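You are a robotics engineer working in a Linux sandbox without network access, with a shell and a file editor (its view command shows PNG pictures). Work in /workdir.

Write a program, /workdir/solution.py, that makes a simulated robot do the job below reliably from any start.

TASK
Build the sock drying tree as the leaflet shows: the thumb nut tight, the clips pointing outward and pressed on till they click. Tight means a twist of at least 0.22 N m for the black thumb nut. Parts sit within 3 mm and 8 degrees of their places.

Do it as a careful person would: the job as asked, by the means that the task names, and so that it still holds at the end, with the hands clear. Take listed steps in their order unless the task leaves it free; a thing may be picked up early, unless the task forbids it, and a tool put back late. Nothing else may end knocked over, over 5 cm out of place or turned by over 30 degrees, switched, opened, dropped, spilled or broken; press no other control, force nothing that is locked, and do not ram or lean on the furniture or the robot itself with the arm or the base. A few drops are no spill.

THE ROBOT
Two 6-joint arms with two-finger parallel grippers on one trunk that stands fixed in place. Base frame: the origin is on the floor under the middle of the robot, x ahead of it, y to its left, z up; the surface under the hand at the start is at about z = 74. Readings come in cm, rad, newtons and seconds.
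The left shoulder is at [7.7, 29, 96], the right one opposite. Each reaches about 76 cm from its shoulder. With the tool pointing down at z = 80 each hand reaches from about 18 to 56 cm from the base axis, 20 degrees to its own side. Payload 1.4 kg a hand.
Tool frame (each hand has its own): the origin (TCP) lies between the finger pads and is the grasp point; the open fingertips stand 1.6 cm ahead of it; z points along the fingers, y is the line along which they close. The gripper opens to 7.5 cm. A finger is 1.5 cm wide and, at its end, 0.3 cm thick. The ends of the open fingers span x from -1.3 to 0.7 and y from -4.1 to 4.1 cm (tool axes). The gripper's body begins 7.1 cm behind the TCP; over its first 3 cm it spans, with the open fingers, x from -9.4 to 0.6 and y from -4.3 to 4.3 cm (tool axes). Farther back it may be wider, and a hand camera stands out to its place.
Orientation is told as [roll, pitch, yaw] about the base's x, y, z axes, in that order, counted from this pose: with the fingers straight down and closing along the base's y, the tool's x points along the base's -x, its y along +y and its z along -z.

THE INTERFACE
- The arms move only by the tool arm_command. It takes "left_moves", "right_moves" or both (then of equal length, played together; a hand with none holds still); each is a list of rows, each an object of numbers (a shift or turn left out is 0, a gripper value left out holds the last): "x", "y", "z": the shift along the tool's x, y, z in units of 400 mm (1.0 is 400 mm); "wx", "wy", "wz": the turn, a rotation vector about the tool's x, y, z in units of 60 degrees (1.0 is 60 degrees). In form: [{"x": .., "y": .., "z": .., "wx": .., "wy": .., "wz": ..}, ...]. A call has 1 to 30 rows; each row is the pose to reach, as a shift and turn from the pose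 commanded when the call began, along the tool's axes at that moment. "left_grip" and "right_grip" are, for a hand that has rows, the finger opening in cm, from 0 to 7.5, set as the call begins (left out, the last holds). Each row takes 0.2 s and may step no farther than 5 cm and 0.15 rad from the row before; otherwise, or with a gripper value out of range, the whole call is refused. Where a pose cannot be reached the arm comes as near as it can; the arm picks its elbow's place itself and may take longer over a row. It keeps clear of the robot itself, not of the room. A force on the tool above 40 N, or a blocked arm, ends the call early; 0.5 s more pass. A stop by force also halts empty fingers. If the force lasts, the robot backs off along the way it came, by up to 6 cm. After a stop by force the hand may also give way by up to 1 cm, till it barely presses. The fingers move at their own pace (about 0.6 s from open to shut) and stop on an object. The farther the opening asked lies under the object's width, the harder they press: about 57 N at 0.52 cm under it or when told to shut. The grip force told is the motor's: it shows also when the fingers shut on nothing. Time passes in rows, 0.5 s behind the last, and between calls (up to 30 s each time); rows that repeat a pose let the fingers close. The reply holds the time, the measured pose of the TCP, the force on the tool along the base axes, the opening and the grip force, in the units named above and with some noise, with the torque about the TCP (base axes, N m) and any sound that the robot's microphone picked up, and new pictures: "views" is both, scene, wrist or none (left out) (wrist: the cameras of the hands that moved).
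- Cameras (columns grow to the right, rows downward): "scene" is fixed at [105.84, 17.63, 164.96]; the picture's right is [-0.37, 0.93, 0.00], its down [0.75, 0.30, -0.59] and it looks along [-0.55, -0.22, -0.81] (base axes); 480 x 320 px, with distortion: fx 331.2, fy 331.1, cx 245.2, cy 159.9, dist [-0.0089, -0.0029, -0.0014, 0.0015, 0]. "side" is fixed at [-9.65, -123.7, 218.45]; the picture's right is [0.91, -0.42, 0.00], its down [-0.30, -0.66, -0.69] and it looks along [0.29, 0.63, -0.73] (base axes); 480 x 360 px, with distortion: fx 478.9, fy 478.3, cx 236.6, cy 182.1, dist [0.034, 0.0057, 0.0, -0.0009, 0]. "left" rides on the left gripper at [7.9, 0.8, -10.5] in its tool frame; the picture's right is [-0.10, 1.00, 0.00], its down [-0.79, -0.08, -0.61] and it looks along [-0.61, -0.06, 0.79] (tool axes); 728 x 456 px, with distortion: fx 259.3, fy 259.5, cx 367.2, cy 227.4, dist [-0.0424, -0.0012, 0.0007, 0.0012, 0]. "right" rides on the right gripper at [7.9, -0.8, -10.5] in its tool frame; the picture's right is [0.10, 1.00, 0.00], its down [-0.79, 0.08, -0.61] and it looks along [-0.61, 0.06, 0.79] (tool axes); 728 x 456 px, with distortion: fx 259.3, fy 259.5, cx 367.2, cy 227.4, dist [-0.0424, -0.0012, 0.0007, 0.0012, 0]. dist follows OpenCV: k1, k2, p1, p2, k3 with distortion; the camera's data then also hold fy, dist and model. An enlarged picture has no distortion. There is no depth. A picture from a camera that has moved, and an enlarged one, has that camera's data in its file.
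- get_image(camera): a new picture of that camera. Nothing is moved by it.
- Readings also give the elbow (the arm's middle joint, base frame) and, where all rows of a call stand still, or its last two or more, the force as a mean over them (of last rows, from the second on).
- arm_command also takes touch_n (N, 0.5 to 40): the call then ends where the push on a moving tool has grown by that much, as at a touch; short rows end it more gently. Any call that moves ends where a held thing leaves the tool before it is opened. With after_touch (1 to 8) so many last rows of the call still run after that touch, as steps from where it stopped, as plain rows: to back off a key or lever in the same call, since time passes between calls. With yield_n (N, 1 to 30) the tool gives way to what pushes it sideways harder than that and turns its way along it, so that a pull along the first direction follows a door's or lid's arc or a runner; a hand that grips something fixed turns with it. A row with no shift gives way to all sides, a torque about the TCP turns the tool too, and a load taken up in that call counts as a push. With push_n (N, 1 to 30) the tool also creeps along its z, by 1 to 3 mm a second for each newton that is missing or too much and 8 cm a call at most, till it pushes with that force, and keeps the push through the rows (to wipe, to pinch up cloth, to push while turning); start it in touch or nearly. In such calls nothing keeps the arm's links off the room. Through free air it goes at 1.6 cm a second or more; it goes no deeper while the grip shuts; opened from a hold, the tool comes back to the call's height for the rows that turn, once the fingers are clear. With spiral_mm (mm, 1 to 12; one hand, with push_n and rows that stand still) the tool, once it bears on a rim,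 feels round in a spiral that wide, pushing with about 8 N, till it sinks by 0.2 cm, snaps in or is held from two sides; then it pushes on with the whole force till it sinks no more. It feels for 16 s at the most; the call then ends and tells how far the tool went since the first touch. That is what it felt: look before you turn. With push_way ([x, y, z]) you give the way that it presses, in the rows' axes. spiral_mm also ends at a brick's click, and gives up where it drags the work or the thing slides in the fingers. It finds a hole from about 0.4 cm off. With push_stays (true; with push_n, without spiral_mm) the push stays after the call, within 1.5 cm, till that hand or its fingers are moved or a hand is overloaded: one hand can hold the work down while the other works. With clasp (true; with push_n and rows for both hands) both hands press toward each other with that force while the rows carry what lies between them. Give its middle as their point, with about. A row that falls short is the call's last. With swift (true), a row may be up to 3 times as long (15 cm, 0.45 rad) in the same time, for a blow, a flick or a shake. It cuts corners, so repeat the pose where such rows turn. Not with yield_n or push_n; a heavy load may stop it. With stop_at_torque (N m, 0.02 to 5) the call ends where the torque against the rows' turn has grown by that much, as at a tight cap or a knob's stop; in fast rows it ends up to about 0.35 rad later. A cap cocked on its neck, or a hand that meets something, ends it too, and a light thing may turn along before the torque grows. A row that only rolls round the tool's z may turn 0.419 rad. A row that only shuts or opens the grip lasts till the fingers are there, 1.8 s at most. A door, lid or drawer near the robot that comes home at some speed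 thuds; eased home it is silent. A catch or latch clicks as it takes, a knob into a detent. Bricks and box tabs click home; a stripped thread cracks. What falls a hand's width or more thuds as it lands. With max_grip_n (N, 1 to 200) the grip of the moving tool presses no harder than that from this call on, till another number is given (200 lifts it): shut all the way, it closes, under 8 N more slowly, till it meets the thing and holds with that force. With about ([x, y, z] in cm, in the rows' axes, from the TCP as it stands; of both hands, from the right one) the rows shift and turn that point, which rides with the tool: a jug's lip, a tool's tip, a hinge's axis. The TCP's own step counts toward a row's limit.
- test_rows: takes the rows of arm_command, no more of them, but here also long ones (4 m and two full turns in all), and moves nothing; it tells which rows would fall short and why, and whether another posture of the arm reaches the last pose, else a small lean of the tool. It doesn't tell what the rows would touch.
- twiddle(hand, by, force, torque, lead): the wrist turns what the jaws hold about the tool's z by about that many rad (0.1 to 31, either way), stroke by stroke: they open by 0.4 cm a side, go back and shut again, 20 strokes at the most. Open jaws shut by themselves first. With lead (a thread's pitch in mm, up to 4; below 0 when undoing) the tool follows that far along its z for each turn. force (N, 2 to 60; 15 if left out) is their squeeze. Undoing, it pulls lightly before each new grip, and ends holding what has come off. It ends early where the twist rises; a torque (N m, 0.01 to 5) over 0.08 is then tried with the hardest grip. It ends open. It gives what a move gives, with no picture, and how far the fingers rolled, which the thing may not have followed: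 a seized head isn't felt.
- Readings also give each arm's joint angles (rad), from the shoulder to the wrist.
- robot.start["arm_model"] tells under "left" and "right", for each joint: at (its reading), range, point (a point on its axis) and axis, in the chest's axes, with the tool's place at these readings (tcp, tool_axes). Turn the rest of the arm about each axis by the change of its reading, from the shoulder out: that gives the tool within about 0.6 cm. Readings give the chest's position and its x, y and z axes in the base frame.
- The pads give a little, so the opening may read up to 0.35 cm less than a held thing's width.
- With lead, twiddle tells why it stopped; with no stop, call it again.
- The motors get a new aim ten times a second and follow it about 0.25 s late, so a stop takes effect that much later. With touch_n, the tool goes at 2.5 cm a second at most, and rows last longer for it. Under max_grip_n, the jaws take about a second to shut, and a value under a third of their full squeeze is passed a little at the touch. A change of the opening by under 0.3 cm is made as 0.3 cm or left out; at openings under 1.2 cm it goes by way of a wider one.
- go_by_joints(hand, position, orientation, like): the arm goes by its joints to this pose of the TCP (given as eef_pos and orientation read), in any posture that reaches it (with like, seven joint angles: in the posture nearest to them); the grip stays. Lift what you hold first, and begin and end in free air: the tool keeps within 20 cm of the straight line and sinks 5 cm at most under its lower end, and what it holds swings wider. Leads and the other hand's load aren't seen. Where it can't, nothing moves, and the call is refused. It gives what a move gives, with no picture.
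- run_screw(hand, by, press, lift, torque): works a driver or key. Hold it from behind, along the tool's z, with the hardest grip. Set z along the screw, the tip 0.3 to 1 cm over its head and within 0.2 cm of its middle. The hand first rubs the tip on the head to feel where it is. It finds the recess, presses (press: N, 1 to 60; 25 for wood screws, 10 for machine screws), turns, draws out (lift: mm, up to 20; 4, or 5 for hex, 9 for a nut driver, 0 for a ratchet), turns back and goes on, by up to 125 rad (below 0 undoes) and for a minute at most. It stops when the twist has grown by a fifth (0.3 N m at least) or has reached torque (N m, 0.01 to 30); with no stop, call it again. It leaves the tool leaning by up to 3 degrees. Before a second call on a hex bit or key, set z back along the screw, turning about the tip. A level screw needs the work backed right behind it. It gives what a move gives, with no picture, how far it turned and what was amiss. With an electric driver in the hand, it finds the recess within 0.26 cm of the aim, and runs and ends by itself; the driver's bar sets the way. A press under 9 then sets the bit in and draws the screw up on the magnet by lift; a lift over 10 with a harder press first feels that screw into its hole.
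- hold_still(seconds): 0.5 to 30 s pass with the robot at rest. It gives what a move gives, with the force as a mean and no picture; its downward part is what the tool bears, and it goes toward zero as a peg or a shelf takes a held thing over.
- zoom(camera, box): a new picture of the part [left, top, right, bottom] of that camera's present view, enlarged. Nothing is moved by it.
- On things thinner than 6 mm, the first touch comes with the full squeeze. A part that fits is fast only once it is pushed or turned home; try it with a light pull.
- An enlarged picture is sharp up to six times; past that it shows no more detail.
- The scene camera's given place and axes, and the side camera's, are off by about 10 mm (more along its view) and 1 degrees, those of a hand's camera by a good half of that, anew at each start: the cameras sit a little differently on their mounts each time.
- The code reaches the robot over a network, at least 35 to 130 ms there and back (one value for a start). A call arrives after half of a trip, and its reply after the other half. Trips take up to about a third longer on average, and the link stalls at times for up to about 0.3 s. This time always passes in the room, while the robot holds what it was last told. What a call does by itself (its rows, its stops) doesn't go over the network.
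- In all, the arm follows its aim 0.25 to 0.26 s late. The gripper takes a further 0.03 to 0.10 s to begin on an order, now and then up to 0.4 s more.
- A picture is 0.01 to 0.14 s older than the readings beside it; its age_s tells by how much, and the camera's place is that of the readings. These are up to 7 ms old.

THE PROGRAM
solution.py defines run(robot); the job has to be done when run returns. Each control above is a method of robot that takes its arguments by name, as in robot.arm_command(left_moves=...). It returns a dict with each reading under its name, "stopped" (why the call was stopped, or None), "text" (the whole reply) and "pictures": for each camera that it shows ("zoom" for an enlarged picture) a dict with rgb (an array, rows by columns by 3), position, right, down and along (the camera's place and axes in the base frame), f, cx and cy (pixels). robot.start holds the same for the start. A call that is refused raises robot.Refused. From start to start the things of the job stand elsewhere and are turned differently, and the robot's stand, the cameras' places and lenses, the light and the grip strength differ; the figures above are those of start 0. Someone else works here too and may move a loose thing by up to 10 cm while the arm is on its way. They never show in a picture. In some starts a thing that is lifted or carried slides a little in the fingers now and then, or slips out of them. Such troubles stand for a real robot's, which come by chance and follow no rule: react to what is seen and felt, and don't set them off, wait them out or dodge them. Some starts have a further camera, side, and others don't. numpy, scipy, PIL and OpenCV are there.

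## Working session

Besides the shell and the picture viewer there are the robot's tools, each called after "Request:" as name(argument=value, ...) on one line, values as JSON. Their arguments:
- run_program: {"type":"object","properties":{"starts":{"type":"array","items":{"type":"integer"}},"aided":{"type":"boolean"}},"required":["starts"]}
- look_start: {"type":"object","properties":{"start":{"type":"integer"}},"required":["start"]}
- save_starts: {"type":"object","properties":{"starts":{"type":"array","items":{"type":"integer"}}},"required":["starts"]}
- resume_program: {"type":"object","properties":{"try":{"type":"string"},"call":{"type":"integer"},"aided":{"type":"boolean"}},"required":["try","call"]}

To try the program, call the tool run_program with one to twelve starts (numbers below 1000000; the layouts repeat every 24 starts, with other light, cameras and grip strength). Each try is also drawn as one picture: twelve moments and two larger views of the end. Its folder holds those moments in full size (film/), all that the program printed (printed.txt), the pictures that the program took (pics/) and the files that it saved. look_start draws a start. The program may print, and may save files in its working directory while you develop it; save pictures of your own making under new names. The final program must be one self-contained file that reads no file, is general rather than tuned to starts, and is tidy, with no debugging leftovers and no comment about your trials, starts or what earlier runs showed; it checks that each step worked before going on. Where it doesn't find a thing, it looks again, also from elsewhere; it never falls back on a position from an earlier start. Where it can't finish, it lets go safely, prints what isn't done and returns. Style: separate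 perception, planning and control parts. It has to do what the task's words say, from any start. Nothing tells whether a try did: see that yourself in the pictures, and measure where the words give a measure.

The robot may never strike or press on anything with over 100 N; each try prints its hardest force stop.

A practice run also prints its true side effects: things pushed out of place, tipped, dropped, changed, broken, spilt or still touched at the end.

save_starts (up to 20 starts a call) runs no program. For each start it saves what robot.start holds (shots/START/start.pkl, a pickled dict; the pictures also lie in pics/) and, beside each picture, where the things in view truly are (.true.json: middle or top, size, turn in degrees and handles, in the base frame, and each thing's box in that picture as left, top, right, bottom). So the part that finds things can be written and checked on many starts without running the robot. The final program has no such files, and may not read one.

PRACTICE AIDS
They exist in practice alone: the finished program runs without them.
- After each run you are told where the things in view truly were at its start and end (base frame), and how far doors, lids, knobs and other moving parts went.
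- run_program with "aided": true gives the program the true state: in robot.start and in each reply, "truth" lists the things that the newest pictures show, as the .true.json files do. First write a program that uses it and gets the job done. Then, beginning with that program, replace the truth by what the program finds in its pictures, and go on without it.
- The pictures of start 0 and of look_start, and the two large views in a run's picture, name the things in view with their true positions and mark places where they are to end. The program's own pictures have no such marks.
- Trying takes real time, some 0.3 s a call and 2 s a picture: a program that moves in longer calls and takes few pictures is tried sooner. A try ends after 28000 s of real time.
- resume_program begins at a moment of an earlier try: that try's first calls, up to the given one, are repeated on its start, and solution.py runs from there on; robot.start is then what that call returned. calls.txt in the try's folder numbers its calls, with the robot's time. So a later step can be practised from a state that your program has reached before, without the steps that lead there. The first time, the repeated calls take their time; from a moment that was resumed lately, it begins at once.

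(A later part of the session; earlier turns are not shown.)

```bash
cd /workdir && cat src/f_world.py src/g_eyes.py
```

```text
@dataclass(eq=False)
class Thing:
    kind: Kind
    place: np.ndarray
    slot: slice                 # its share of the estimator's state
    mounted: bool = False
    seat: "Seat" = None
    sightings: int = 0

    @property
    def middle(self):
        return apply(self.place, self.kind.middle)

    @property
    def sits(self):
        """Whether it is on its seat; the nut may still be at the top of its thread."""
        miss = self.seat.miss(self.place)
        turn = norm(miss[3:] if self.kind in (ARM, CLIP) else miss[3:5])
        return norm(miss[:2]) < 0.3 and -0.3 < miss[2] < 0.3 + THREAD * (self.kind is NUT) and turn < 8 * DEG


@dataclass(eq=False)
class Seat:
    """A place in the tree, with the heights above it at which the part's bore has to find something."""
    anchor: Thing
    offset: np.ndarray
    gates: list

    @property
    def place(self):
        return self.anchor.place @ self.offset

    def miss(self, place):
        """The shift and turn of a place from the seat, along the seat's axes."""
        return between(np.eye(4), inverse(self.place) @ place)


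class World:
    """A Kalman filter for the places of the things and for the errors of each arm's readings.

    An arm's true joint angles are the readings plus an offset, a sag under its own weight, and a
    wobble that fades as it moves on. Its camera sits a little off the given mount.
    """

    OFFSET, SAG, WOBBLE, MOUNT, PER_ARM, MOST_THINGS = 0, 6, 12, 18, 24, 24
    SAG_MEAN = np.array([0, 0.04, 0.06, 0.4, 0.4, 0]) * DEG
    WOBBLE_SIZE = np.array([0.08, 0.08, 0.08, 0.13, 0.13, 0.15]) * DEG

    def __init__(self, mounts):
        self.mounts, self.things = dict(mounts), []
        self.errors = {name: np.r_[np.zeros(6), self.SAG_MEAN, np.zeros(6)] for name in SIDES}
        arm = np.r_[np.array([1, 1.5, 1.5, 2.5, 2, 2]) * DEG, self.SAG_MEAN * 0.8, self.WOBBLE_SIZE, [0.4] * 3, [0.6 * DEG] * 3]
        self.covariance = np.diag(np.r_[arm, arm, np.zeros(6 * self.MOST_THINGS)] ** 2)
        self.table = None

    def _share(self, name, part):
        first = self.PER_ARM * list(SIDES).index(name) + part
        return slice(first, first + 6)

    def joint_errors(self, name, q):
        offset, sag, wobble = self.errors[name].reshape(3, 6)
        return offset + sag * weight_torques(q, SIDES[name]) + wobble

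    def tool(self, name, q):
        """The true pose of the tool at these readings."""
        return forward(q + self.joint_errors(name, q), SIDES[name])

    def arm_moved(self, name, change):
        if change > 3e-3:
            kept, wobble = 0.9 * math.exp(-change / 0.25), self._share(name, self.WOBBLE)
            self.errors[name][self.WOBBLE:] *= kept
            self.covariance[wobble] *= kept
            self.covariance[:, wobble] *= kept
            self.covariance[wobble, wobble] += np.diag((1 - kept ** 2) * self.WOBBLE_SIZE ** 2)

    def loose(self, kind=None):
        return [thing for thing in self.things if not thing.mounted and kind in (None, thing.kind)]

    def mounted(self, kind):
        return [thing for thing in self.things if thing.mounted and thing.kind is kind]

    def free_seats(self, kind):
        anchor_kind, offsets, gates = MOUNTS[kind]
        seats = [Seat(anchor, offset, gates) for anchor in self.mounted(anchor_kind) for offset in offsets]
        return [seat for seat in seats if all(apart(seat.place[:3, 3], thing.place[:3, 3]) > 1 for thing in self.mounted(kind))]

    def riders(self, anchor):
        """All that is mounted on a thing, and on that in turn."""
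        direct = [thing for thing in self.things if thing.seat and thing.seat.anchor is anchor]
        return direct + [rider for thing in direct for rider in self.riders(thing)]

    def add(self, kind, place, shifts, turns, seat=None):
        taken = {thing.slot.start for thing in self.things}
        first = next(k for k in range(2 * self.PER_ARM, len(self.covariance), 6) if k not in taken)
        thing = Thing(kind, place, slice(first, first + 6), seat is not None, seat)
        self.covariance[thing.slot] = self.covariance[:, thing.slot] = 0
        self.things.append(thing)
        self.doubt(thing, shifts, turns)
        return thing

    def doubt(self, thing, shifts, turns):
        """Allows for a move of the thing, by so much along and about the base's axes."""
        self.covariance[thing.slot, thing.slot] += np.diag(np.r_[shifts, turns[:2], turns[2] * (thing.kind.period > 0)] ** 2)

    def _sensitivity(self, name, q, thing):
        """How each state shifts and turns the thing, or else the fingers, in the eyes of a camera."""
        rows, tool = np.zeros((6, len(self.covariance))), self.tool(name, q)
        point = (thing.place if thing else tool)[:3, 3]
        lever, axes = point - (tool @ self.mounts[name])[:3, 3], tool[:3, :3]
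        rows[:, self._share(name, self.MOUNT)] = -np.block([[axes, np.cross(axes.T, lever).T], [0 * axes, axes]])
        if thing:
            joints = jacobian(q + self.joint_errors(name, q), SIDES[name], point)
            rows[:, self._share(name, self.OFFSET)] = rows[:, self._share(name, self.WOBBLE)] = -joints
            rows[:, self._share(name, self.SAG)] = -joints * weight_torques(q, SIDES[name])
            rows[:, thing.slot] = np.eye(6)
        return rows

    def spread(self, name, q, thing=None):
        rows = self._sensitivity(name, q, thing)
        return rows @ self.covariance @ rows.T

    def learn(self, name, q, fit, thing=None):
        """Takes in the fit of a thing, or else of the fingers, seen from the hand's camera."""
        rows = self._sensitivity(name, q, thing)
        miss = between(thing.place if thing else self.tool(name, q), fit.place)
        cross = self.covariance @ rows.T
        gain = cross @ np.linalg.inv(np.eye(6) + fit.information @ rows @ cross)
        change = gain @ (fit.information @ miss + fit.pull)
        self.covariance -= gain @ fit.information @ cross.T
        self.covariance = (self.covariance + self.covariance.T) / 2
        for arm in SIDES:
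            self.errors[arm] += change[self._share(arm, 0).start:self._share(arm, self.MOUNT).start]
            self.mounts[arm] = nudged(self.mounts[arm], change[self._share(arm, self.MOUNT)])
        for each in self.things:
            each.place = nudged(each.place, change[each.slot])
        if thing:
            thing.sightings += 1


class Eyes:
    """Takes pictures with the hands' cameras and keeps the world up to date with them."""

    def __init__(self, robot, world):
        self.robot, self.world = robot, world
        self.gains = {name: colour_gain([robot.start["pictures"][name]]) for name in SIDES}

    def lens(self, hand, tool=None):
        """The hand's camera, where it is now or where it would be with the tool at a pose."""
        tool = hand.tool if tool is None else tool
        return Lens(self.robot.start["pictures"][hand.name], tool @ self.world.mounts[hand.name])

    def _view(self, hand, picture):
        hand.note_camera(camera_pose(picture))
        return View(picture, self.lens(hand).place, self.gains[hand.name])

    def wide_picture(self, hand):
        DEV.call()  # dev
        return self.robot.get_image(camera=hand.name)["pictures"][hand.name]

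    def closeup(self, hand, points, slack):
        """An enlarged view of these points with some room round them; None if they don't show."""
        lens = self.lens(hand)
        pixels = lens.pixels(points)
        shown = lens.shows(pixels)
        if shown.mean() < 0.25:
            return None
        room = slack * lens.focal[0] / np.median(lens.local(points)[shown, 2]) + 3
        low, high = pixels[shown].min(0) - room, pixels[shown].max(0) + room
        size = lens.size * np.clip(((high - low) / lens.size).max(), 1 / 6, 0.98)
        corner = np.clip((low + high - size) / 2, 0, lens.size - size)
        DEV.call()  # dev
        return self._view(hand, self.robot.zoom(camera=hand.name, box=np.r_[corner, corner + size].round(1).tolist())["pictures"]["zoom"])

    def blockers(self, hand, without=None, tool=None):
        tool = hand.tool if tool is None else tool
        found = [(hand_shape(round(hand.width, 2)), tool)]
        found += [(thing.kind.shape, thing.place) for thing in self.world.things if thing is not without]
        if hand.held and hand.held is not without:
            found.append((hand.held.kind.shape, tool @ hand.held.place))
        return found

    def sight_fingers(self, hand):
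        """Finds out how the camera sits on the hand."""
        shape = hand_shape(round(hand.width, 2))
        view = self.closeup(hand, apply(hand.tool, shape.points), 0.5)
        fit = Fitter(view, shape, []).fit(hand.tool, self.world.spread(hand.name, hand.q))
        DEV.fit("fingers", view, shape, hand.tool, self.world.spread(hand.name, hand.q), [], None, fit)  # dev
        if fit.good:
            self.world.learn(hand.name, hand.q, fit)
        return fit.good

    def sight(self, hand, thing, starts=(), moved=None):
        """Measures a thing where it is believed to be; failing that, allows for a move (shifts, turns)."""
        world, shape = self.world, thing.kind.shape
        spread = world.spread(hand.name, hand.q, thing)
        slack = min(1.5, 0.5 + 2 * math.sqrt(spread[:2, :2].trace())) + (moved[0][0] if moved else 0)
        view = self.closeup(hand, apply(thing.place, thing.kind.probes), slack)
        if view is None:
            return False
        fitter = Fitter(view, shape, self.blockers(hand, thing))
        fit = fitter.fit(thing.place, spread, starts)
        DEV.fit(thing.kind.name, view, shape, thing.place, spread, fitter.blockers, starts, fit)  # dev
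        if moved and not (fit.good and fit.outline > 0.75):
            wider = fitter.fit(thing.place, spread + spread_of(np.eye(4), *moved), starts)
            DEV.fit(thing.kind.name + " moved", view, shape, thing.place, spread + spread_of(np.eye(4), *moved), fitter.blockers, starts, wider)  # dev
            if wider.good and wider.merit > fit.merit + 0.1:
                world.doubt(thing, *moved)
                fit = wider
        if fit.good:
            riders = {rider: inverse(thing.place) @ rider.place for rider in world.riders(thing)}
            world.learn(hand.name, hand.q, fit, thing)
            for rider, offset in riders.items():
                rider.place = thing.place @ offset
        return fit.good

    def sight_held(self, hand):
        """Measures how the held part sits in the fingers. It can slide along them and swing between them."""
        held, tool = hand.held, hand.tool
        shape, guess = held.kind.shape, tool @ held.expected
        view = self.closeup(hand, apply(guess, held.kind.probes), 0.8)
        if view is None:
            return False
        fitter, pad = Fitter(view, shape, self.blockers(hand, held)), apply(inverse(held.expected), (0, 0, PAD))
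        lever = np.kron([[0, 1], [0, 0]], np.cross(np.eye(3), guess[:3, 3] - apply(guess, pad)).T) + np.eye(6)
        spread = lever @ spread_of(tool, (0.1, 0.06, 0.06), np.array([1, 1, 1.5]) * DEG) @ lever.T
        fit = fitter.fit(guess, spread)
        DEV.fit("held " + held.kind.name, view, shape, guess, spread, fitter.blockers, None, fit)  # dev
        slid = False
        if not (fit.good and fit.outline > 0.85):
            swung = [turned_about(guess, pad, angle * DEG * tool[:3, 1]) for angle in (-25, -12, 0, 12, 25)]
            spread = lever @ spread_of(tool, (0.4, 0.08, 0.4), np.array([2, 8, 3]) * DEG) @ lever.T
            wider = fitter.fit(guess, spread, swung)
            DEV.fit("held swung " + held.kind.name, view, shape, guess, spread, fitter.blockers, swung, wider)  # dev
            if wider.good and wider.merit > fit.merit + 0.1:
                fit, slid = wider, True
        if fit.good:
            turn = 0 if held.kind.period else -yaw_of(inverse(guess) @ fit.place)
            held.place = inverse(tool) @ fit.place @ upright((0, 0, 0), turn)
            held.expected = held.place if slid else held.expected
        return fit.good

    def hex_scores(self, hand, stand, yaws):
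        view = self.closeup(hand, apply(stand.place, np.linspace(POST_TOP, HEX_TOP, 9)[:, None] * UP), 0.8)
        scores = hex_scores(view, stand.place, yaws, self.blockers(hand, stand)) if view else np.zeros(len(yaws))
        DEV.hexagon(view, stand, yaws, scores, self.blockers(hand, stand))  # dev
        return scores

    def covered(self, hand, view):
        """The part of a view that the hand, its load and the tree take up."""
        mask = np.zeros(view.size[::-1], np.uint8)
        tree = [(thing.kind.shape, thing.place) for thing in self.world.things if thing.mounted]
        load = [(hand.held.kind.shape, hand.tool @ hand.held.place)] if hand.held else []
        for shape, place in [(hand_shape(round(hand.width, 2)), hand.tool)] + load + tree:
            mask |= view.silhouette(shape, place)
        return cv2.dilate(mask, np.ones((7, 7)))

    def glance(self, hand, picture=None, again=0):
        """Brings the loose things in line with a wide view: measures new ones, and so many known ones again."""
        view = self._view(hand, picture or self.wide_picture(hand))
        covered, matched = self.covered(hand, view), []
        found = [(kind, view.pixels(apply(place, kind.middle)), yaw_of(place)) for kind, place in candidates(view, covered)]
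        DEV.glance(view, covered, found)  # dev
        for kind, pixel, yaw in sorted(found, key=lambda each: (each[0].count, -each[0].length)):
            middle = self.lens(hand).on_level(pixel[None], TABLE + kind.middle[2])[0]
            if min(apart(middle, shoulder(side)) for side in SIDES.values()) > 80 or self.world.mounted(kind) and kind.count == 1:
                continue
            thing = self._known(hand, kind, middle, yaw, matched)
            if thing is None:
                thing = self._register(hand, kind, middle, yaw)
            elif again > 0 and (kind.count == 1 or thing.sightings < 3):
                again -= self.sight(hand, thing, [thing.place, shifted(thing.place, (middle - thing.middle) * (1, 1, 0))])
            matched += [thing] if thing else []
        self._forget_absent(hand, view, covered, matched)

    def _known(self, hand, kind, middle, yaw, matched):
        for thing in sorted(self.world.loose(kind), key=lambda each: apart(each.middle, middle)):
            doubt = math.sqrt(self.world.spread(hand.name, hand.q, thing)[:2, :2].trace())
            aligned = kind.period < 3 or abs(wrap(yaw - yaw_of(thing.place), math.pi)) < 25 * DEG
            if thing not in matched and aligned and apart(thing.middle, middle) < 1.5 + 0.08 * kind.length + 2.5 * doubt:
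                return thing
        return None

    def _register(self, hand, kind, middle, yaw):
        yaws = [yaw, yaw + math.pi] if kind.period > 3 else np.arange(0, kind.period + 1e-6, 12 * DEG)[:5]
        starts = [upright((*middle[:2], TABLE), each) @ pose((-kind.middle[0], 0, 0)) for each in yaws]
        thing = self.world.add(kind, starts[0], (5, 5, 0.01), np.array([0.05, 0.05, 15]) * DEG)
        view = self.closeup(hand, np.vstack([apply(start, kind.probes) for start in starts]), 1.2)
        spread = self.world.spread(hand.name, hand.q, thing)
        fitter = view and Fitter(view, kind.shape, self.blockers(hand, thing))
        fit = view and fitter.fit(starts[0], spread, starts)
        DEV.fit("new " + kind.name, view, kind.shape, starts[0], spread, fitter and fitter.blockers, starts, fit)  # dev
        if not (fit and fit.good and fit.outline > 0.65):
            self.world.things.remove(thing)
            return None
        thing.place = upright((*fit.place[:2, 3], TABLE), yaw_of(fit.place))
        self.world.learn(hand.name, hand.q, fit, thing)
        for twin in self.world.loose(kind):
            if twin is not thing and apart(twin.middle, thing.middle) < 2.5:
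                self.world.things.remove(twin)
        return thing

    def _forget_absent(self, hand, view, covered, matched):
        lens, table = self.lens(hand), view.mask("table")
        for thing in self.world.loose():
            pixels = lens.pixels((apply(thing.place, thing.kind.probes) + thing.middle) / 2)
            sure = self.world.spread(hand.name, hand.q, thing)[:2, :2].trace() < 0.3 ** 2
            if thing not in matched and sure and lens.shows(pixels).all() and not looked_up(covered, pixels).any():
                if looked_up(table, pixels).mean() > 0.85:
                    DEV.log("gone", thing.kind.name, thing.middle)  # dev
                    self.world.things.remove(thing)
        for kind in KINDS:
            held = hand.held is not None and hand.held.kind is kind
            spare = len(self.world.loose(kind)) + len(self.world.mounted(kind)) + held - kind.count
            fresh = [thing for thing in matched if thing.kind is kind and thing.sightings == 1]
            unseen = [thing for thing in self.world.loose(kind) if thing not in matched]
            unseen.sort(key=lambda thing: min((apart(thing.middle, each.middle) for each in fresh), default=0))
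            for thing in unseen[:max(0, spare)]:
                DEV.log("surplus", thing.kind.name, thing.middle)  # dev
                self.world.things.remove(thing)

    def map_table(self, shots):
        """From wide pictures, each with its hand and that hand's readings."""
        views = []
        for hand, q, picture in shots:
            tool = self.world.tool(hand.name, q)
            view = View(picture, self.lens(hand, tool).place, self.gains[hand.name])
            views.append((view, cv2.dilate(view.silhouette(hand_shape(OPEN), tool), np.ones((7, 7)))))
        self.world.table = TableMap(views)
```

```bash
cd /workdir && cat src/h_plan.py
```

```text
# ======================================================================================
# Planning: grasps, places to put things down, and ways that keep clear
# ======================================================================================

@dataclass(eq=False)
class Grasp:
    tool: np.ndarray        # in the part's frame
    width: float
    opening: float
    cost: float
    exact: bool = True      # fit for mounting the part, not only for carrying it
    rise: float = 3.5       # length of the straight way down to it
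    skew: float = 0.0       # how far the closing fingers turn the part
    margin: float = 0.3     # room that the hand needs

    @classmethod
    def of(cls, held):
        return cls(inverse(held.place), held.width, held.width + 1.5, 0, margin=-0.15)

    @classmethod
    def for_laying(cls, held):
        """As a part is held, but raised where the fingertips would meet the table before it does."""
        grasp = cls.of(held)
        lowest = apply(grasp.tool, hand_balls(held.width, 1)[:, :3])[:, 2].min()
        grasp.tool = shifted(grasp.tool, max(0, 0.1 - lowest) * UP)
        return grasp

    @cached_property
    def closed(self):
        """The tool in the part's frame once the fingers have turned it."""
        return turned_about(self.tool, (0, 0, PAD), -self.skew * UP)


@dataclass
class Pick:
    hand: "Hand"
    thing: Thing
    grasp: Grasp
    cost: float


def pinch(at, lowest, yaw, pitch, roll=0.0):
    """The tool pose with the pads at a point seen from above and the fingertips at a height."""
    tool = tool_pose((0, 0, 0), yaw, pitch, roll)
    tips = apply(tool, [(x, 0, FINGER_TIP) for x in (-FINGER_FRONT, FINGER_FRONT)])
    pad = apply(tool, (0, 0, PAD))
    return shifted(tool, (at[0] - pad[0], at[1] - pad[1], lowest - tips[:, 2].min()))


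@lru_cache
def grasps_of(kind):
    pitches, yaws, flips = np.arange(-45, 51, 5), np.arange(0, 360, 15) * DEG, (0, math.pi)

    def effort(pitch):
        return ((pitch - 3) / 18) ** 2

    if kind in (ARM, CLIP):
        spots, ends, lowest, width = ((3.7, 4.7), (1.6, 6.6), 0.35, 1.16) if kind is ARM else ((1.15,), (1.15, 3.2), 0.25, 1.25)
        found = [Grasp(pinch((x, 0), lowest, flip, pitch * DEG), width, 3.0, effort(pitch) + flip / 4 + 0.1 * k)
                 for k, x in enumerate(spots) for flip in flips for pitch in pitches if -10 <= pitch <= 30]
        return found + [Grasp(pinch((x, 0), 0.25, flip + skew * DEG, pitch * DEG), width, 3 + abs(skew) / 25,
                              effort(pitch) + abs(skew) / 8 + abs(x - kind.middle[0]) / 2, False, skew=skew * DEG)
                        for x in (kind.middle[0], *ends) for skew in (-55, -40, -20, 0, 20, 40, 55) for flip in flips for pitch in pitches]
    lowest, width, steepest, rise = {STAND: (10.3, 1.57, -1, 9.0), DRIP: (1.2, 2.98, -1, 4.0), HUB: (2.25, 2.0, 25, 4.0),
                                     CLAMP: (0.72, 3.0, 25, 3.5), NUT: (0.55, 3.35, 0, 3.5)}[kind]
    found = [Grasp(pinch((0, 0), lowest, yaw, pitch * DEG), width, width + 2.2, effort(pitch), 0 <= pitch <= steepest, rise)
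             for yaw in yaws for pitch in pitches]
    if kind is DRIP:
        found += [Grasp(upright((0, 0, 0), yaw) @ pinch((0, sign * 5.87), 0.6, 0, pitch * DEG), 0.27, 2.4, 2 * effort(pitch))
                  for yaw in yaws for sign in (1, -1) for pitch in pitches if -5 <= pitch <= 20]
    return found


class Planner:
    TRAVEL_MARGIN, RELEASE = 2.0, 0.8
    CANOPY = {STAND: 1.0, DRIP: 1.0, HUB: 1.0, ARM: 11.8, CLAMP: 11.8, NUT: 11.8, CLIP: 16.0}  # tree's radius at that step

    def __init__(self, world, hands):
        self.world, self.hands = world, hands
        self.site = None        # the stand's place to be, while it is not yet there
        self.random = np.random.default_rng(0)

    def obstacles(self, hand, without=()):
        blocks = [SHOULDER_BEAM, TRUNK, block(pose((14, -42 * hand.side, 0)), 89, 140, 0, 22, 17)]
        if self.world.table is None:
            return blocks + [block(pose((60, 0, 0)), 0, TABLE + STUD_TOP, 0, 40, 90), block(pose((80, 0, 0)), 0, 106, 0, 20, 90)]
        if self.world.table.leaflet is not None:
            blocks += leaflet_blocks(self.world.table.leaflet)
        return blocks + [each for thing in self.world.things if thing not in without for each in thing.kind.blocks(thing.place)]

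    def future_tree(self, kind):
        if self.site is None:
            return []
        return STAND.blocks(self.site) + [block(self.site, POST_TOP, POST_TOP + 2.5, self.CANOPY[kind])]

    def corridor(self):
        """The strip of table over which the stand will slide."""
        if self.site is None:
            return []
        start, end = self.world.loose(STAND)[0].place[:3, 3], self.site[:3, 3]
        return [block(upright((start + end) / 2, math.atan2(*(end - start)[1::-1])), 0, 5, 8.0, apart(start, end) / 2)]

    @staticmethod
    def clearance(tools, balls, blocks):
        """For each tool pose, the least room between the balls and the blocks or the table."""
        centres = balls[:, :3] @ tools[:, :3, :3].swapaxes(1, 2) + tools[:, None, :3, 3]
        room = np.minimum(distances(centres, blocks).min(-1), centres[..., 2] - TABLE + 0.15)
        return (room - balls[:, 3]).min(-1)

    @staticmethod
    def balls(hand, opening, held=None):
        balls = hand_balls(round(opening, 1), hand.side)
        return np.vstack([balls, np.c_[apply(held.place, held.kind.probes), np.zeros(len(held.kind.probes))]]) if held else balls

    def strain(self, hand, tools, reserve=0.08):
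        """Grows as the postures for these poses come near the arm's limits; infinite beyond them."""
        q = posture(tools, hand.side) - self.world.errors[hand.name][:6]
        room = np.minimum(q - JOINT_LOW, JOINT_HIGH - q)
        cost = (np.maximum(0.4 - room, 0) ** 2).sum(-1) * 20 + 0.2 * q[..., 5] ** 2
        return np.where((room > reserve).all(-1), cost, np.inf)

    def _line_strain(self, hand, tools, rise):
        return np.maximum(self.strain(hand, tools), self.strain(hand, shifted(tools, np.multiply.outer(rise, UP))))

    def _line_clear(self, hand, tool, rise, opening, blocks, margin):
        tools = np.array([shifted(tool, height * UP) for height in np.linspace(0, rise, 2 + int(rise / 1.5))])
        return self.clearance(tools, self.balls(hand, opening), blocks).min() > margin

    def still_free(self, pick):
        hand, grasp = pick.hand, pick.grasp
        return self._line_clear(hand, pick.thing.place @ grasp.tool, grasp.rise, grasp.opening, self.obstacles(hand, [pick.thing]), 0.05)

    def picks(self, hand, kind, place, grasps, blocks):
        """The strain of each of the grasps that can be had on a part at a place."""
        strains = self._line_strain(hand, place @ np.array([grasp.tool for grasp in grasps]), [grasp.rise for grasp in grasps])
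        return {grasp: strain for grasp, strain in zip(grasps, strains)
                if strain < np.inf and self._line_clear(hand, place @ grasp.tool, grasp.rise, grasp.opening, blocks, grasp.margin)}

    def best_seat(self, hand, seats, grasp, blocks):
        """The least straining seat, with that strain, that a part held in this way can be put on."""
        rise = seats[0].gates[0] + 1.0
        strains = self._line_strain(hand, np.array([seat.place for seat in seats]) @ grasp.tool, rise)
        for k in np.argsort(strains)[:6]:
            if strains[k] < np.inf and self._line_clear(hand, seats[k].place @ grasp.tool, rise, grasp.width + self.RELEASE, blocks, grasp.margin):
                return seats[k], strains[k]
        return None, np.inf

    def tree_obstacles(self, hand, kind):
        """What the hand has to keep clear of while it mounts a part."""
        return self.obstacles(hand, self.world.mounted({CLIP: ARM, NUT: CLAMP}.get(kind)))

    def mountings(self, kind):
        """For each hand, the grasps with which it can mount the part, each with the strain of that."""
        grasps, found = [grasp for grasp in grasps_of(kind) if grasp.exact], {}
        seats = self.world.free_seats(kind)
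        for hand in self.hands:
            blocks = self.tree_obstacles(hand, kind)
            strains = {grasp: self.best_seat(hand, seats, grasp, blocks)[1] if seats else 0.0 for grasp in grasps}
            found[hand] = {grasp: strain for grasp, strain in strains.items() if strain < np.inf}
        return found

    def direct(self, things, mountings):
        """The best way to take one of the things straight to a seat."""
        found = [Pick(hand, thing, grasp, strain + 2 * options[grasp] + 2 * grasp.cost)
                 for hand, options in mountings.items() if options for thing in things
                 for grasp, strain in self.picks(hand, thing.kind, thing.place, list(options), self.obstacles(hand, [thing])).items()]
        return min(found, key=lambda pick: pick.cost, default=None)

    def in_the_path(self, thing):
        return thing.kind is not STAND and distances(apply(thing.place, thing.kind.probes), self.corridor()).min() < 1.5

    def in_the_way(self, thing):
        """Whether a part lies in the stand's path, or out of reach once the tree stands."""
        if self.in_the_path(thing):
            return True
        gone = [thing] + self.world.loose(STAND)
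        for hand in self.hands:
            picks = self.picks(hand, thing.kind, thing.place, grasps_of(thing.kind), self.obstacles(hand, gone) + self.future_tree(thing.kind))
            if sum(strain + grasp.cost < 5 for grasp, strain in picks.items()) >= 3:
                return False
        return apart(thing.middle, self.site[:3, 3]) < 32

    def free_places(self, kind, without):
        """Places on the table with room for a part."""
        yaws = np.arange(0, 360, 20) * DEG
        spots = np.array([(x, y, TABLE) for x in np.arange(24, 62, 3.0) for y in np.arange(-66, 67, 3.0)])
        turns = np.array([upright((0, 0, 0), yaw) @ pose((-kind.middle[0], 0, 0)) for yaw in yaws])
        places = shifted(np.tile(turns, (len(spots), 1, 1)), np.repeat(spots, len(turns), 0))
        outline = kind.probes[ConvexHull(kind.probes[:, :2]).vertices]
        points = np.vstack([outline, kind.middle]) @ places[:, :3, :3].swapaxes(1, 2) + places[:, None, :3, 3]
        room = distances(points, self.obstacles(self.hands[0], without) + self.corridor()).min((1, 2))
        room = np.minimum(room, self.world.table.from_edge(points.reshape(-1, 3)).reshape(len(places), -1).min(1) - 1)
        return places[room > 2.8], room[room > 2.8]

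    def staging(self, thing, mountings):
        """The best way to take a part so as to lay it down where it can be taken for mounting."""
        picks = []
        for hand in self.hands:
            strains = self.picks(hand, thing.kind, thing.place, grasps_of(thing.kind), self.obstacles(hand, [thing]))
            picks += sorted((Pick(hand, thing, grasp, strain + grasp.cost) for grasp, strain in strains.items()), key=lambda pick: pick.cost)[:12]
        return self.resting_place(thing, picks, mountings)[0]

    def resting_place(self, thing, picks, mountings=None):
        """The best of the picks for laying the part down, and the place for that: one that serves the mountings."""
        kind, ways = thing.kind, []
        places, room = self.free_places(kind, [thing])
        blocks = {hand: self.obstacles(hand, [thing]) for hand in self.hands}
        onward = np.maximum(5 - room, 0) * 0.5 + (self._onward_costs(kind, places, mountings) if mountings else 0)
        onward += np.linalg.norm(places[:, :2, 3] - thing.place[:2, 3], axis=1) / 25
        for pick in picks:
            costs = pick.cost + self._line_strain(pick.hand, places @ pick.grasp.closed, pick.grasp.rise) + onward
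            ways += [(costs[k], pick, k) for k in np.argsort(costs)[:400] if costs[k] < np.inf]

        @lru_cache(maxsize=None)
        def serves(k):
            return not mountings or any(self.picks(hand, kind, places[k], list(options), blocks[hand] + self.future_tree(kind))
                                        for hand, options in mountings.items() if options)

        for cost, pick, k in sorted(ways, key=lambda way: way[0]):
            hand, grasp = pick.hand, pick.grasp
            if self._line_clear(hand, places[k] @ grasp.closed, grasp.rise, grasp.opening, blocks[hand], grasp.margin) and serves(k):
                return Pick(hand, thing, grasp, cost), places[k]
        return None, None

    def _onward_costs(self, kind, places, mountings):
        costs = np.full(len(places), np.inf)
        for hand, options in mountings.items():
            for grasp in sorted(options, key=lambda each: each.cost + options[each])[:40]:
                costs = np.minimum(costs, self.strain(hand, places @ grasp.tool) + grasp.cost + options[grasp])
        tree = self.world.mounted(STAND)[0].place if self.site is None else self.site
        middles = places[:, :3, :3] @ kind.middle + places[:, :3, 3]
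        return costs + np.maximum(self.CANOPY[kind] + 13 - np.linalg.norm(middles[:, :2] - tree[:2, 3], axis=1), 0)

    def drag(self, stand):
        """How to take the stand by its post, and the place as near to its site as that hand can slide it."""
        way = self.site[:3, 3] - stand.place[:3, 3]
        for share in (1, 0.75, 0.5, 0.3):
            goals = np.array([shifted(stand.place @ upright((0, 0, 0), yaw * DEG), share * way) for yaw in range(-40, 41, 10)])
            found = []
            for hand in self.hands:
                blocks = self.obstacles(hand, [stand])
                for grasp, strain in self.picks(hand, STAND, stand.place, grasps_of(STAND), self.obstacles(hand)).items():
                    costs = strain + 0.3 * grasp.cost + self._line_strain(hand, goals @ grasp.tool, grasp.rise) + np.abs(np.linspace(-1, 1, 9))
                    if costs.min() < np.inf and self._line_clear(hand, goals[costs.argmin()] @ grasp.tool, grasp.rise, grasp.opening, blocks, 0):
                        found.append((Pick(hand, stand, grasp, costs.min()), goals[costs.argmin()]))
            if found:
                return min(found, key=lambda each: each[0].cost)
        return None, None

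    def lookouts(self, point, hands, distances=(6, 9)):
        """Hands and tool poses, the best first and all from different sides, that show a point between the open fingers."""
        found = []
        for hand in hands:
            bearing = math.atan2(*(point - shoulder(hand.side))[1::-1])
            tools = np.array([tool_pose(point, bearing + yaw * DEG, pitch * DEG) @ pose((0, 0, -distance))
                              for yaw in range(-90, 91, 15) for pitch in (0, 10, 20, 30, 45) for distance in distances])
            costs = self.strain(hand, tools) + np.linalg.norm(tools[:, :3, 3] - point, axis=1) / 10 + 3 * (1 + tools[:, 2, 2])
            costs[self.clearance(tools, self.balls(hand, OPEN), self.obstacles(hand)) < self.TRAVEL_MARGIN] = np.inf
            found += [(cost, hand, tool) for cost, tool in zip(costs, tools) if cost < np.inf]
        chosen = []
        for _, hand, tool in sorted(found, key=lambda each: each[0]):
            if all(tool[:3, 1] @ other[:3, 1] < math.cos(25 * DEG) for _, other in chosen):
                chosen.append((hand, tool))
        return chosen

    def stroke(self, nut):
        """The hand that can turn the nut farthest in one go, its grasp at the start of that, and the angle."""
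        grasps, axis, found = [grasp for grasp in grasps_of(NUT) if grasp.exact], upright(nut.place[:3, 3]), []
        angles = np.arange(0, 230, 10) * DEG
        turned = np.array([axis @ upright((0, 0, 0), -angle) for angle in angles])
        for hand in self.hands:
            blocks = self.obstacles(hand, [nut, nut.seat.anchor])
            for grasp in self.picks(hand, NUT, axis, grasps, blocks):
                tools = turned @ grasp.tool
                free = (self.strain(hand, tools) < 3) & (self.clearance(tools, self.balls(hand, grasp.opening), blocks) > 0.3)
                found.append((hand, grasp, angles[max(np.cumprod(free).sum() - 1, 0)]))
        return max(found, key=lambda each: each[2], default=(None, None, 0))

    def way_out(self, hand, least=0.0):
        """The pose straight above the tool at which the hand and its load are clear, as far as the arm reaches."""
        heights = np.arange(0, 20, 0.5)
        tools = shifted(np.tile(hand.tool, (len(heights), 1, 1)), heights[:, None] * UP)
        count = 1 + np.cumprod(self.strain(hand, tools[1:], 0.0) < np.inf).sum()
        room = self.clearance(tools, self.balls(hand, hand.width, hand.held), self.obstacles(hand))
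        return tools[(np.minimum(room, 1.5) + 2 * np.minimum(heights, least) - 0.01 * heights)[:count].argmax()]

    def depth_below(self, hand):
        """How far the hand can sink before it or its load meets something."""
        depths = np.arange(0, 30, 0.25)
        tools = shifted(np.tile(hand.tool, (len(depths), 1, 1)), -depths[:, None] * UP)
        free = self.clearance(tools, self.balls(hand, hand.width, hand.held), self.obstacles(hand)) > 0.2
        return depths[np.argmin(free & np.isfinite(posture(tools, hand.side)).all(1))]

    def viewpoint(self, hand, eyes, entry, anchor):
        """A tool pose near the entry from which the anchor shows well past the hand and its load."""
        tools = np.array([shifted(entry, entry[:3, :2] @ (back, aside) * (1, 1, 0) + up * UP) for back in (-3, 0, 3, 6)
                          for aside in (-13, -8, -4, 0, 4, 8, 13) for up in (0.5, 3)])
        usable = (self.strain(hand, tools) < np.inf) & (self.clearance(tools, self.balls(hand, hand.width, hand.held), self.obstacles(hand)) > 1.0)
        points = apply(anchor.place, anchor.kind.probes)

        def worth(tool):
            lens = eyes.lens(hand, tool)
            shown = lens.shows(lens.pixels(points)) & lens.unhidden(points, eyes.blockers(hand, anchor, tool))
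            return shown.mean() - 0.03 * norm(tool[:3, 3] - entry[:3, 3])

        return max(tools[usable], key=worth, default=entry)

    def route(self, hand, goal):
        """Postures from where the hand is to the goal posture, with room to spare between them."""
        balls, blocks = self.balls(hand, max(hand.width, hand.opening), hand.held), np.array(self.obstacles(hand))
        errors = self.world.joint_errors(hand.name, hand.q)
        ends = np.array([hand.q, goal])
        end_tools = forward(ends + errors, hand.side)
        end_room = self.clearance(end_tools, balls, blocks)

        def free(postures):
            tools = forward(postures + errors, hand.side)
            gone = np.linalg.norm(tools[:, None, :3, 3] - end_tools[:, :3, 3], axis=-1)
            return self.clearance(tools, balls, blocks) > np.minimum(self.TRAVEL_MARGIN, (end_room + 0.2 * gone - 0.15).min(1))

        def open_between(a, b):
            return free(np.linspace(a, b, 3 + int(np.abs(b - a) @ (45, 45, 30, 25, 20, 12) / 1.5))).all()

        if open_between(*ends):
            return list(ends)
        lifted = posture(np.array([shifted(tool, h * UP) for tool in end_tools for h in (2, 5, 9, 14, 19)]), hand.side) - errors
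        for scatter, count in ((0.2, 120), (0.35, 200), (0.5, 300)):
            noise = self.random.normal(0, scatter, (count, 6)) * (0.8, 1, 1, 0.6, 0.2, 0.8) - (0, 0.6 * scatter, 0, 0, 0, 0)
            noise[:, 3] -= noise[:, 1] + noise[:, 2]
            nodes = np.vstack([lifted, ends[0] + self.random.uniform(-0.1, 1.1, (count, 1)) * (ends[1] - ends[0]) + noise])
            nodes = nodes[((nodes > JOINT_LOW + 0.06) & (nodes < JOINT_HIGH - 0.06)).all(1)]
            nodes = np.vstack([ends, nodes[free(nodes)]])
            way = self._shortest(nodes, forward(nodes, hand.side), open_between)
            if way:
                return way
        return None

    @staticmethod
    def _shortest(nodes, tools, open_between):
        """From the first node to the second; a link is only checked once the shortest way runs over it."""
        marks = np.c_[tools[:, :3, 3], 12 * tools[:, :3, 2], 6 * tools[:, :3, 0]]
        lengths, checked = np.linalg.norm(marks[:, None] - marks, axis=-1) + 1, set()
        for _ in range(500):
            before = dijkstra(lengths, indices=0, return_predecessors=True)[1]
            way = [1]
            while way[-1] > 0:
                way.append(before[way[-1]])
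            if way[-1] < 0:
                return None
            for a, b in zip(way, way[1:]):
                if (a, b) not in checked and not open_between(nodes[a], nodes[b]):
                    lengths[a, b] = lengths[b, a] = np.inf
                    break
                checked.add((a, b))
            else:
                return list(nodes[way[::-1]])
        return None
```

```bash
cd /workdir && cat src/i_hand.py
```

```text
# ======================================================================================
# Control: one arm with its gripper
# ======================================================================================

class Trouble(Exception):
    """A step went wrong in a way that another try may mend."""


@dataclass
class Held:
    kind: Kind
    width: float
    expected: np.ndarray    # its place in the tool frame, as it was taken
    place: np.ndarray       # and as last seen


class Hand:
    """Moves the true tool pose.

    The joints are soft and stick: each trails its aim by its friction and by a bias that is learnt. For fine
    moves the aim is shaken, less and less, which leaves the joints in the middle of their friction's range.
    """

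    SHAKE = np.array([10, 27, -22, 15, -12, 12]) * 1e-3

    def __init__(self, robot, world, name):
        self.robot, self.world, self.name, self.side = robot, world, name, SIDES[name]
        self.held, self.q, self.heard = None, posture(self.read_tool(robot.start, name), self.side), ""
        self.given_mount = world.mounts[name]
        self._note(robot.start)
        self.aim, self.opening, self.aim_known = self.q.copy(), self.width, True
        self.bias = np.zeros(6)

    @staticmethod
    def read_tool(reply, name):
        return pose(reply[name + "_eef_pos"], Rotation.from_euler("xyz", reply[name + "_orientation"]).as_rotvec()) @ FINGERS_DOWN

    @property
    def tool(self):
        return self.world.tool(self.name, self.q)

    @property
    def load(self):
        """The place of the held part."""
        return self.tool @ self.held.place

    def _note_tool(self, reading):
        q = posture(reading, self.side)
        if np.isfinite(q).all():
            self.world.arm_moved(self.name, np.abs(q - self.q).max())
            self.q = q

    def note_camera(self, reading):
        self._note_tool(reading @ inverse(self.given_mount))

    def _note(self, reply):
        self._note_tool(self.read_tool(reply, self.name))
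        self.width, self.torque = reply[self.name + "_grip_width"], np.array(reply[self.name + "_torque"])
        self.force = np.array(reply.get(self.name + "_mean force", reply[self.name + "_force"]))  # dev
        self.heard += "".join(line for line in reply["text"].splitlines() if line.startswith("heard"))

    def _call(self, control, **arguments):
        DEV.call()  # dev
        try:
            reply = control(**arguments)
        except self.robot.Refused as refusal:
            raise Trouble(f"the {self.name} arm refused a move: {refusal}") from refusal
        self._note(reply)
        DEV.reply(self, reply)  # dev
        return reply

    def _send(self, aims, opening):
        """Plays a list of aims, with rows added where they lie too far apart."""
        rows, last, options = [], self.aim, {}
        for aim in aims:
            step = between(forward(last, self.side), forward(aim, self.side))
            rows += list(np.linspace(last, aim, 2 + int(max(norm(step[:3]) / 4.2, norm(step[3:]) / 0.135)))[1:])
            last = aim
        if opening is not None:
            self.opening = options[self.name + "_grip"] = float(opening)
        for first in range(0, len(rows), 30):
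            chunk = np.clip(rows[first:first + 30], JOINT_LOW - (0, 0, 0.1, 0, 0, 0), JOINT_HIGH)
            steps = inverse(forward(self.aim, self.side)) @ forward(chunk, self.side)
            moves = [dict(zip(("x", "y", "z", "wx", "wy", "wz"), np.r_[T[:3, 3] / 40, turn_of(T) / (60 * DEG)].tolist())) for T in steps]
            reply = self._call(self.robot.arm_command, **{self.name + "_moves": moves}, **options)
            self.aim = chunk[-1]
            if reply["stopped"]:
                self.aim, self.aim_known = self.q.copy(), False
                raise Trouble(f"the {self.name} arm was stopped: {reply['stopped']}")
            if self.held and self.width < 0.4 * self.held.width - 0.02:
                kind, self.held = self.held.kind, None
                raise Trouble(f"the {kind.name} slipped out of the {self.name} hand")

    def readings_for(self, tool):
        true = posture(tool, self.side)
        if not np.isfinite(true).all():
            raise Trouble(f"the {self.name} arm can't reach a pose")
        return true - self.world.joint_errors(self.name, true)

    def _push_offset(self, q, force):
        """The part of the aim that makes the tool push with a force."""
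        return jacobian(q, self.side, forward(q, self.side)[:3, 3])[:3].T @ force / 100 / STIFFNESS

    def follow(self, postures, opening=None, force=None, learn=0.25, shake=None):
        """Takes the readings through the postures, pushing with a force if one is given."""
        aims, passed, sense = [], self.q, np.zeros(6)
        for k, q in enumerate(postures):
            moving = np.abs(q - passed) > 2e-3
            sense, passed = np.where(moving, np.sign(q - passed), sense), np.where(moving, q, passed)
            aim = q + self.bias + (sense * FRICTION_LAG if shake is None else (-1) ** k * shake[k] * self.SHAKE)
            aims.append(aim if force is None else aim + self._push_offset(q, force))
        self._send(aims, opening)
        DEV.follow(self, postures[-1], shake)  # dev
        if force is None and self.aim_known:
            self.bias += learn * np.clip(postures[-1] - self.q, -0.015, 0.015)

    def travel(self, corners, opening=None):
        pace, postures = 2.2 if self.held else 3.4, []
        for a, b in zip(corners, corners[1:]):
            step = between(forward(a, self.side), forward(b, self.side))
            postures += list(np.linspace(a, b, 2 + int(max(norm(step[:3]) / pace, norm(step[3:]) / 0.11)))[1:])
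        before = postures[-2] if len(postures) > 1 else corners[0]
        self.follow(postures[:-1] + [before + share * (postures[-1] - before) for share in (0.6, 0.9, 1)], opening)

    def glide(self, goal, pace=0.5, start=None, **options):
        """Takes the tool along a straight line."""
        start = self.tool if start is None else start
        step = between(start, goal)
        count = 1 + int(max(norm(step[:3]) / pace, norm(step[3:]) / 0.08))
        self.follow([self.readings_for(nudged(start, step * k / count)) for k in range(1, count + 1)], **options)

    def ease(self, goal, start=None, rows=28, **options):
        """A short and exact straight move."""
        start = self.tool if start is None else start
        step, shares = between(start, goal), np.linspace(0, 1, rows)
        postures = [self.readings_for(nudged(start, step * min(1, share / 0.65))) for share in shares]
        self.follow(postures, shake=np.r_[np.linspace(1, 0.12, rows - 1), 0], **options)

    def swing(self, axis, hold, first, last, **options):
        """Takes the tool, whose pose is given in an upright frame, round that frame's axis from one angle to another."""
        angles = np.linspace(first, last, 2 + int(abs(last - first) / 0.131))[1:]
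        self.follow([self.readings_for(axis @ upright((0, 0, 0), angle) @ hold) for angle in angles], **options)

    def settle(self, goal, point, tolerance):
        """Brings a point of the tool to its place in the goal pose."""
        for _ in range(4):
            self.ease(goal, learn=0.6)
            miss = apply(goal, point) - apply(self.tool, point)
            DEV.note("settle", miss * 10, between(self.tool, goal)[3:] / DEG)  # dev
            if norm(miss * (1, 1, 0.5)) < tolerance:
                break

    def grip(self, opening):
        """Opens or shuts the fingers with the arm slack where it is."""
        rows = 2 + int(abs(opening - self.width) / 2.5)
        self._send([self.q + self.bias] * rows, opening)

    def reset_aim(self):
        """A stop of either arm leaves the aim unknown; this sets it anew. The hand must be in free air."""
        tool = forward(self.q, self.side)
        angles = Rotation.from_matrix((tool @ FINGERS_DOWN)[:3, :3]).as_euler("xyz")
        aim = self.q.copy()
        self._call(self.robot.go_by_joints, hand=self.name, position=tool[:3, 3].tolist(), orientation=angles.tolist())
        self.aim, self.aim_known = aim, True
```

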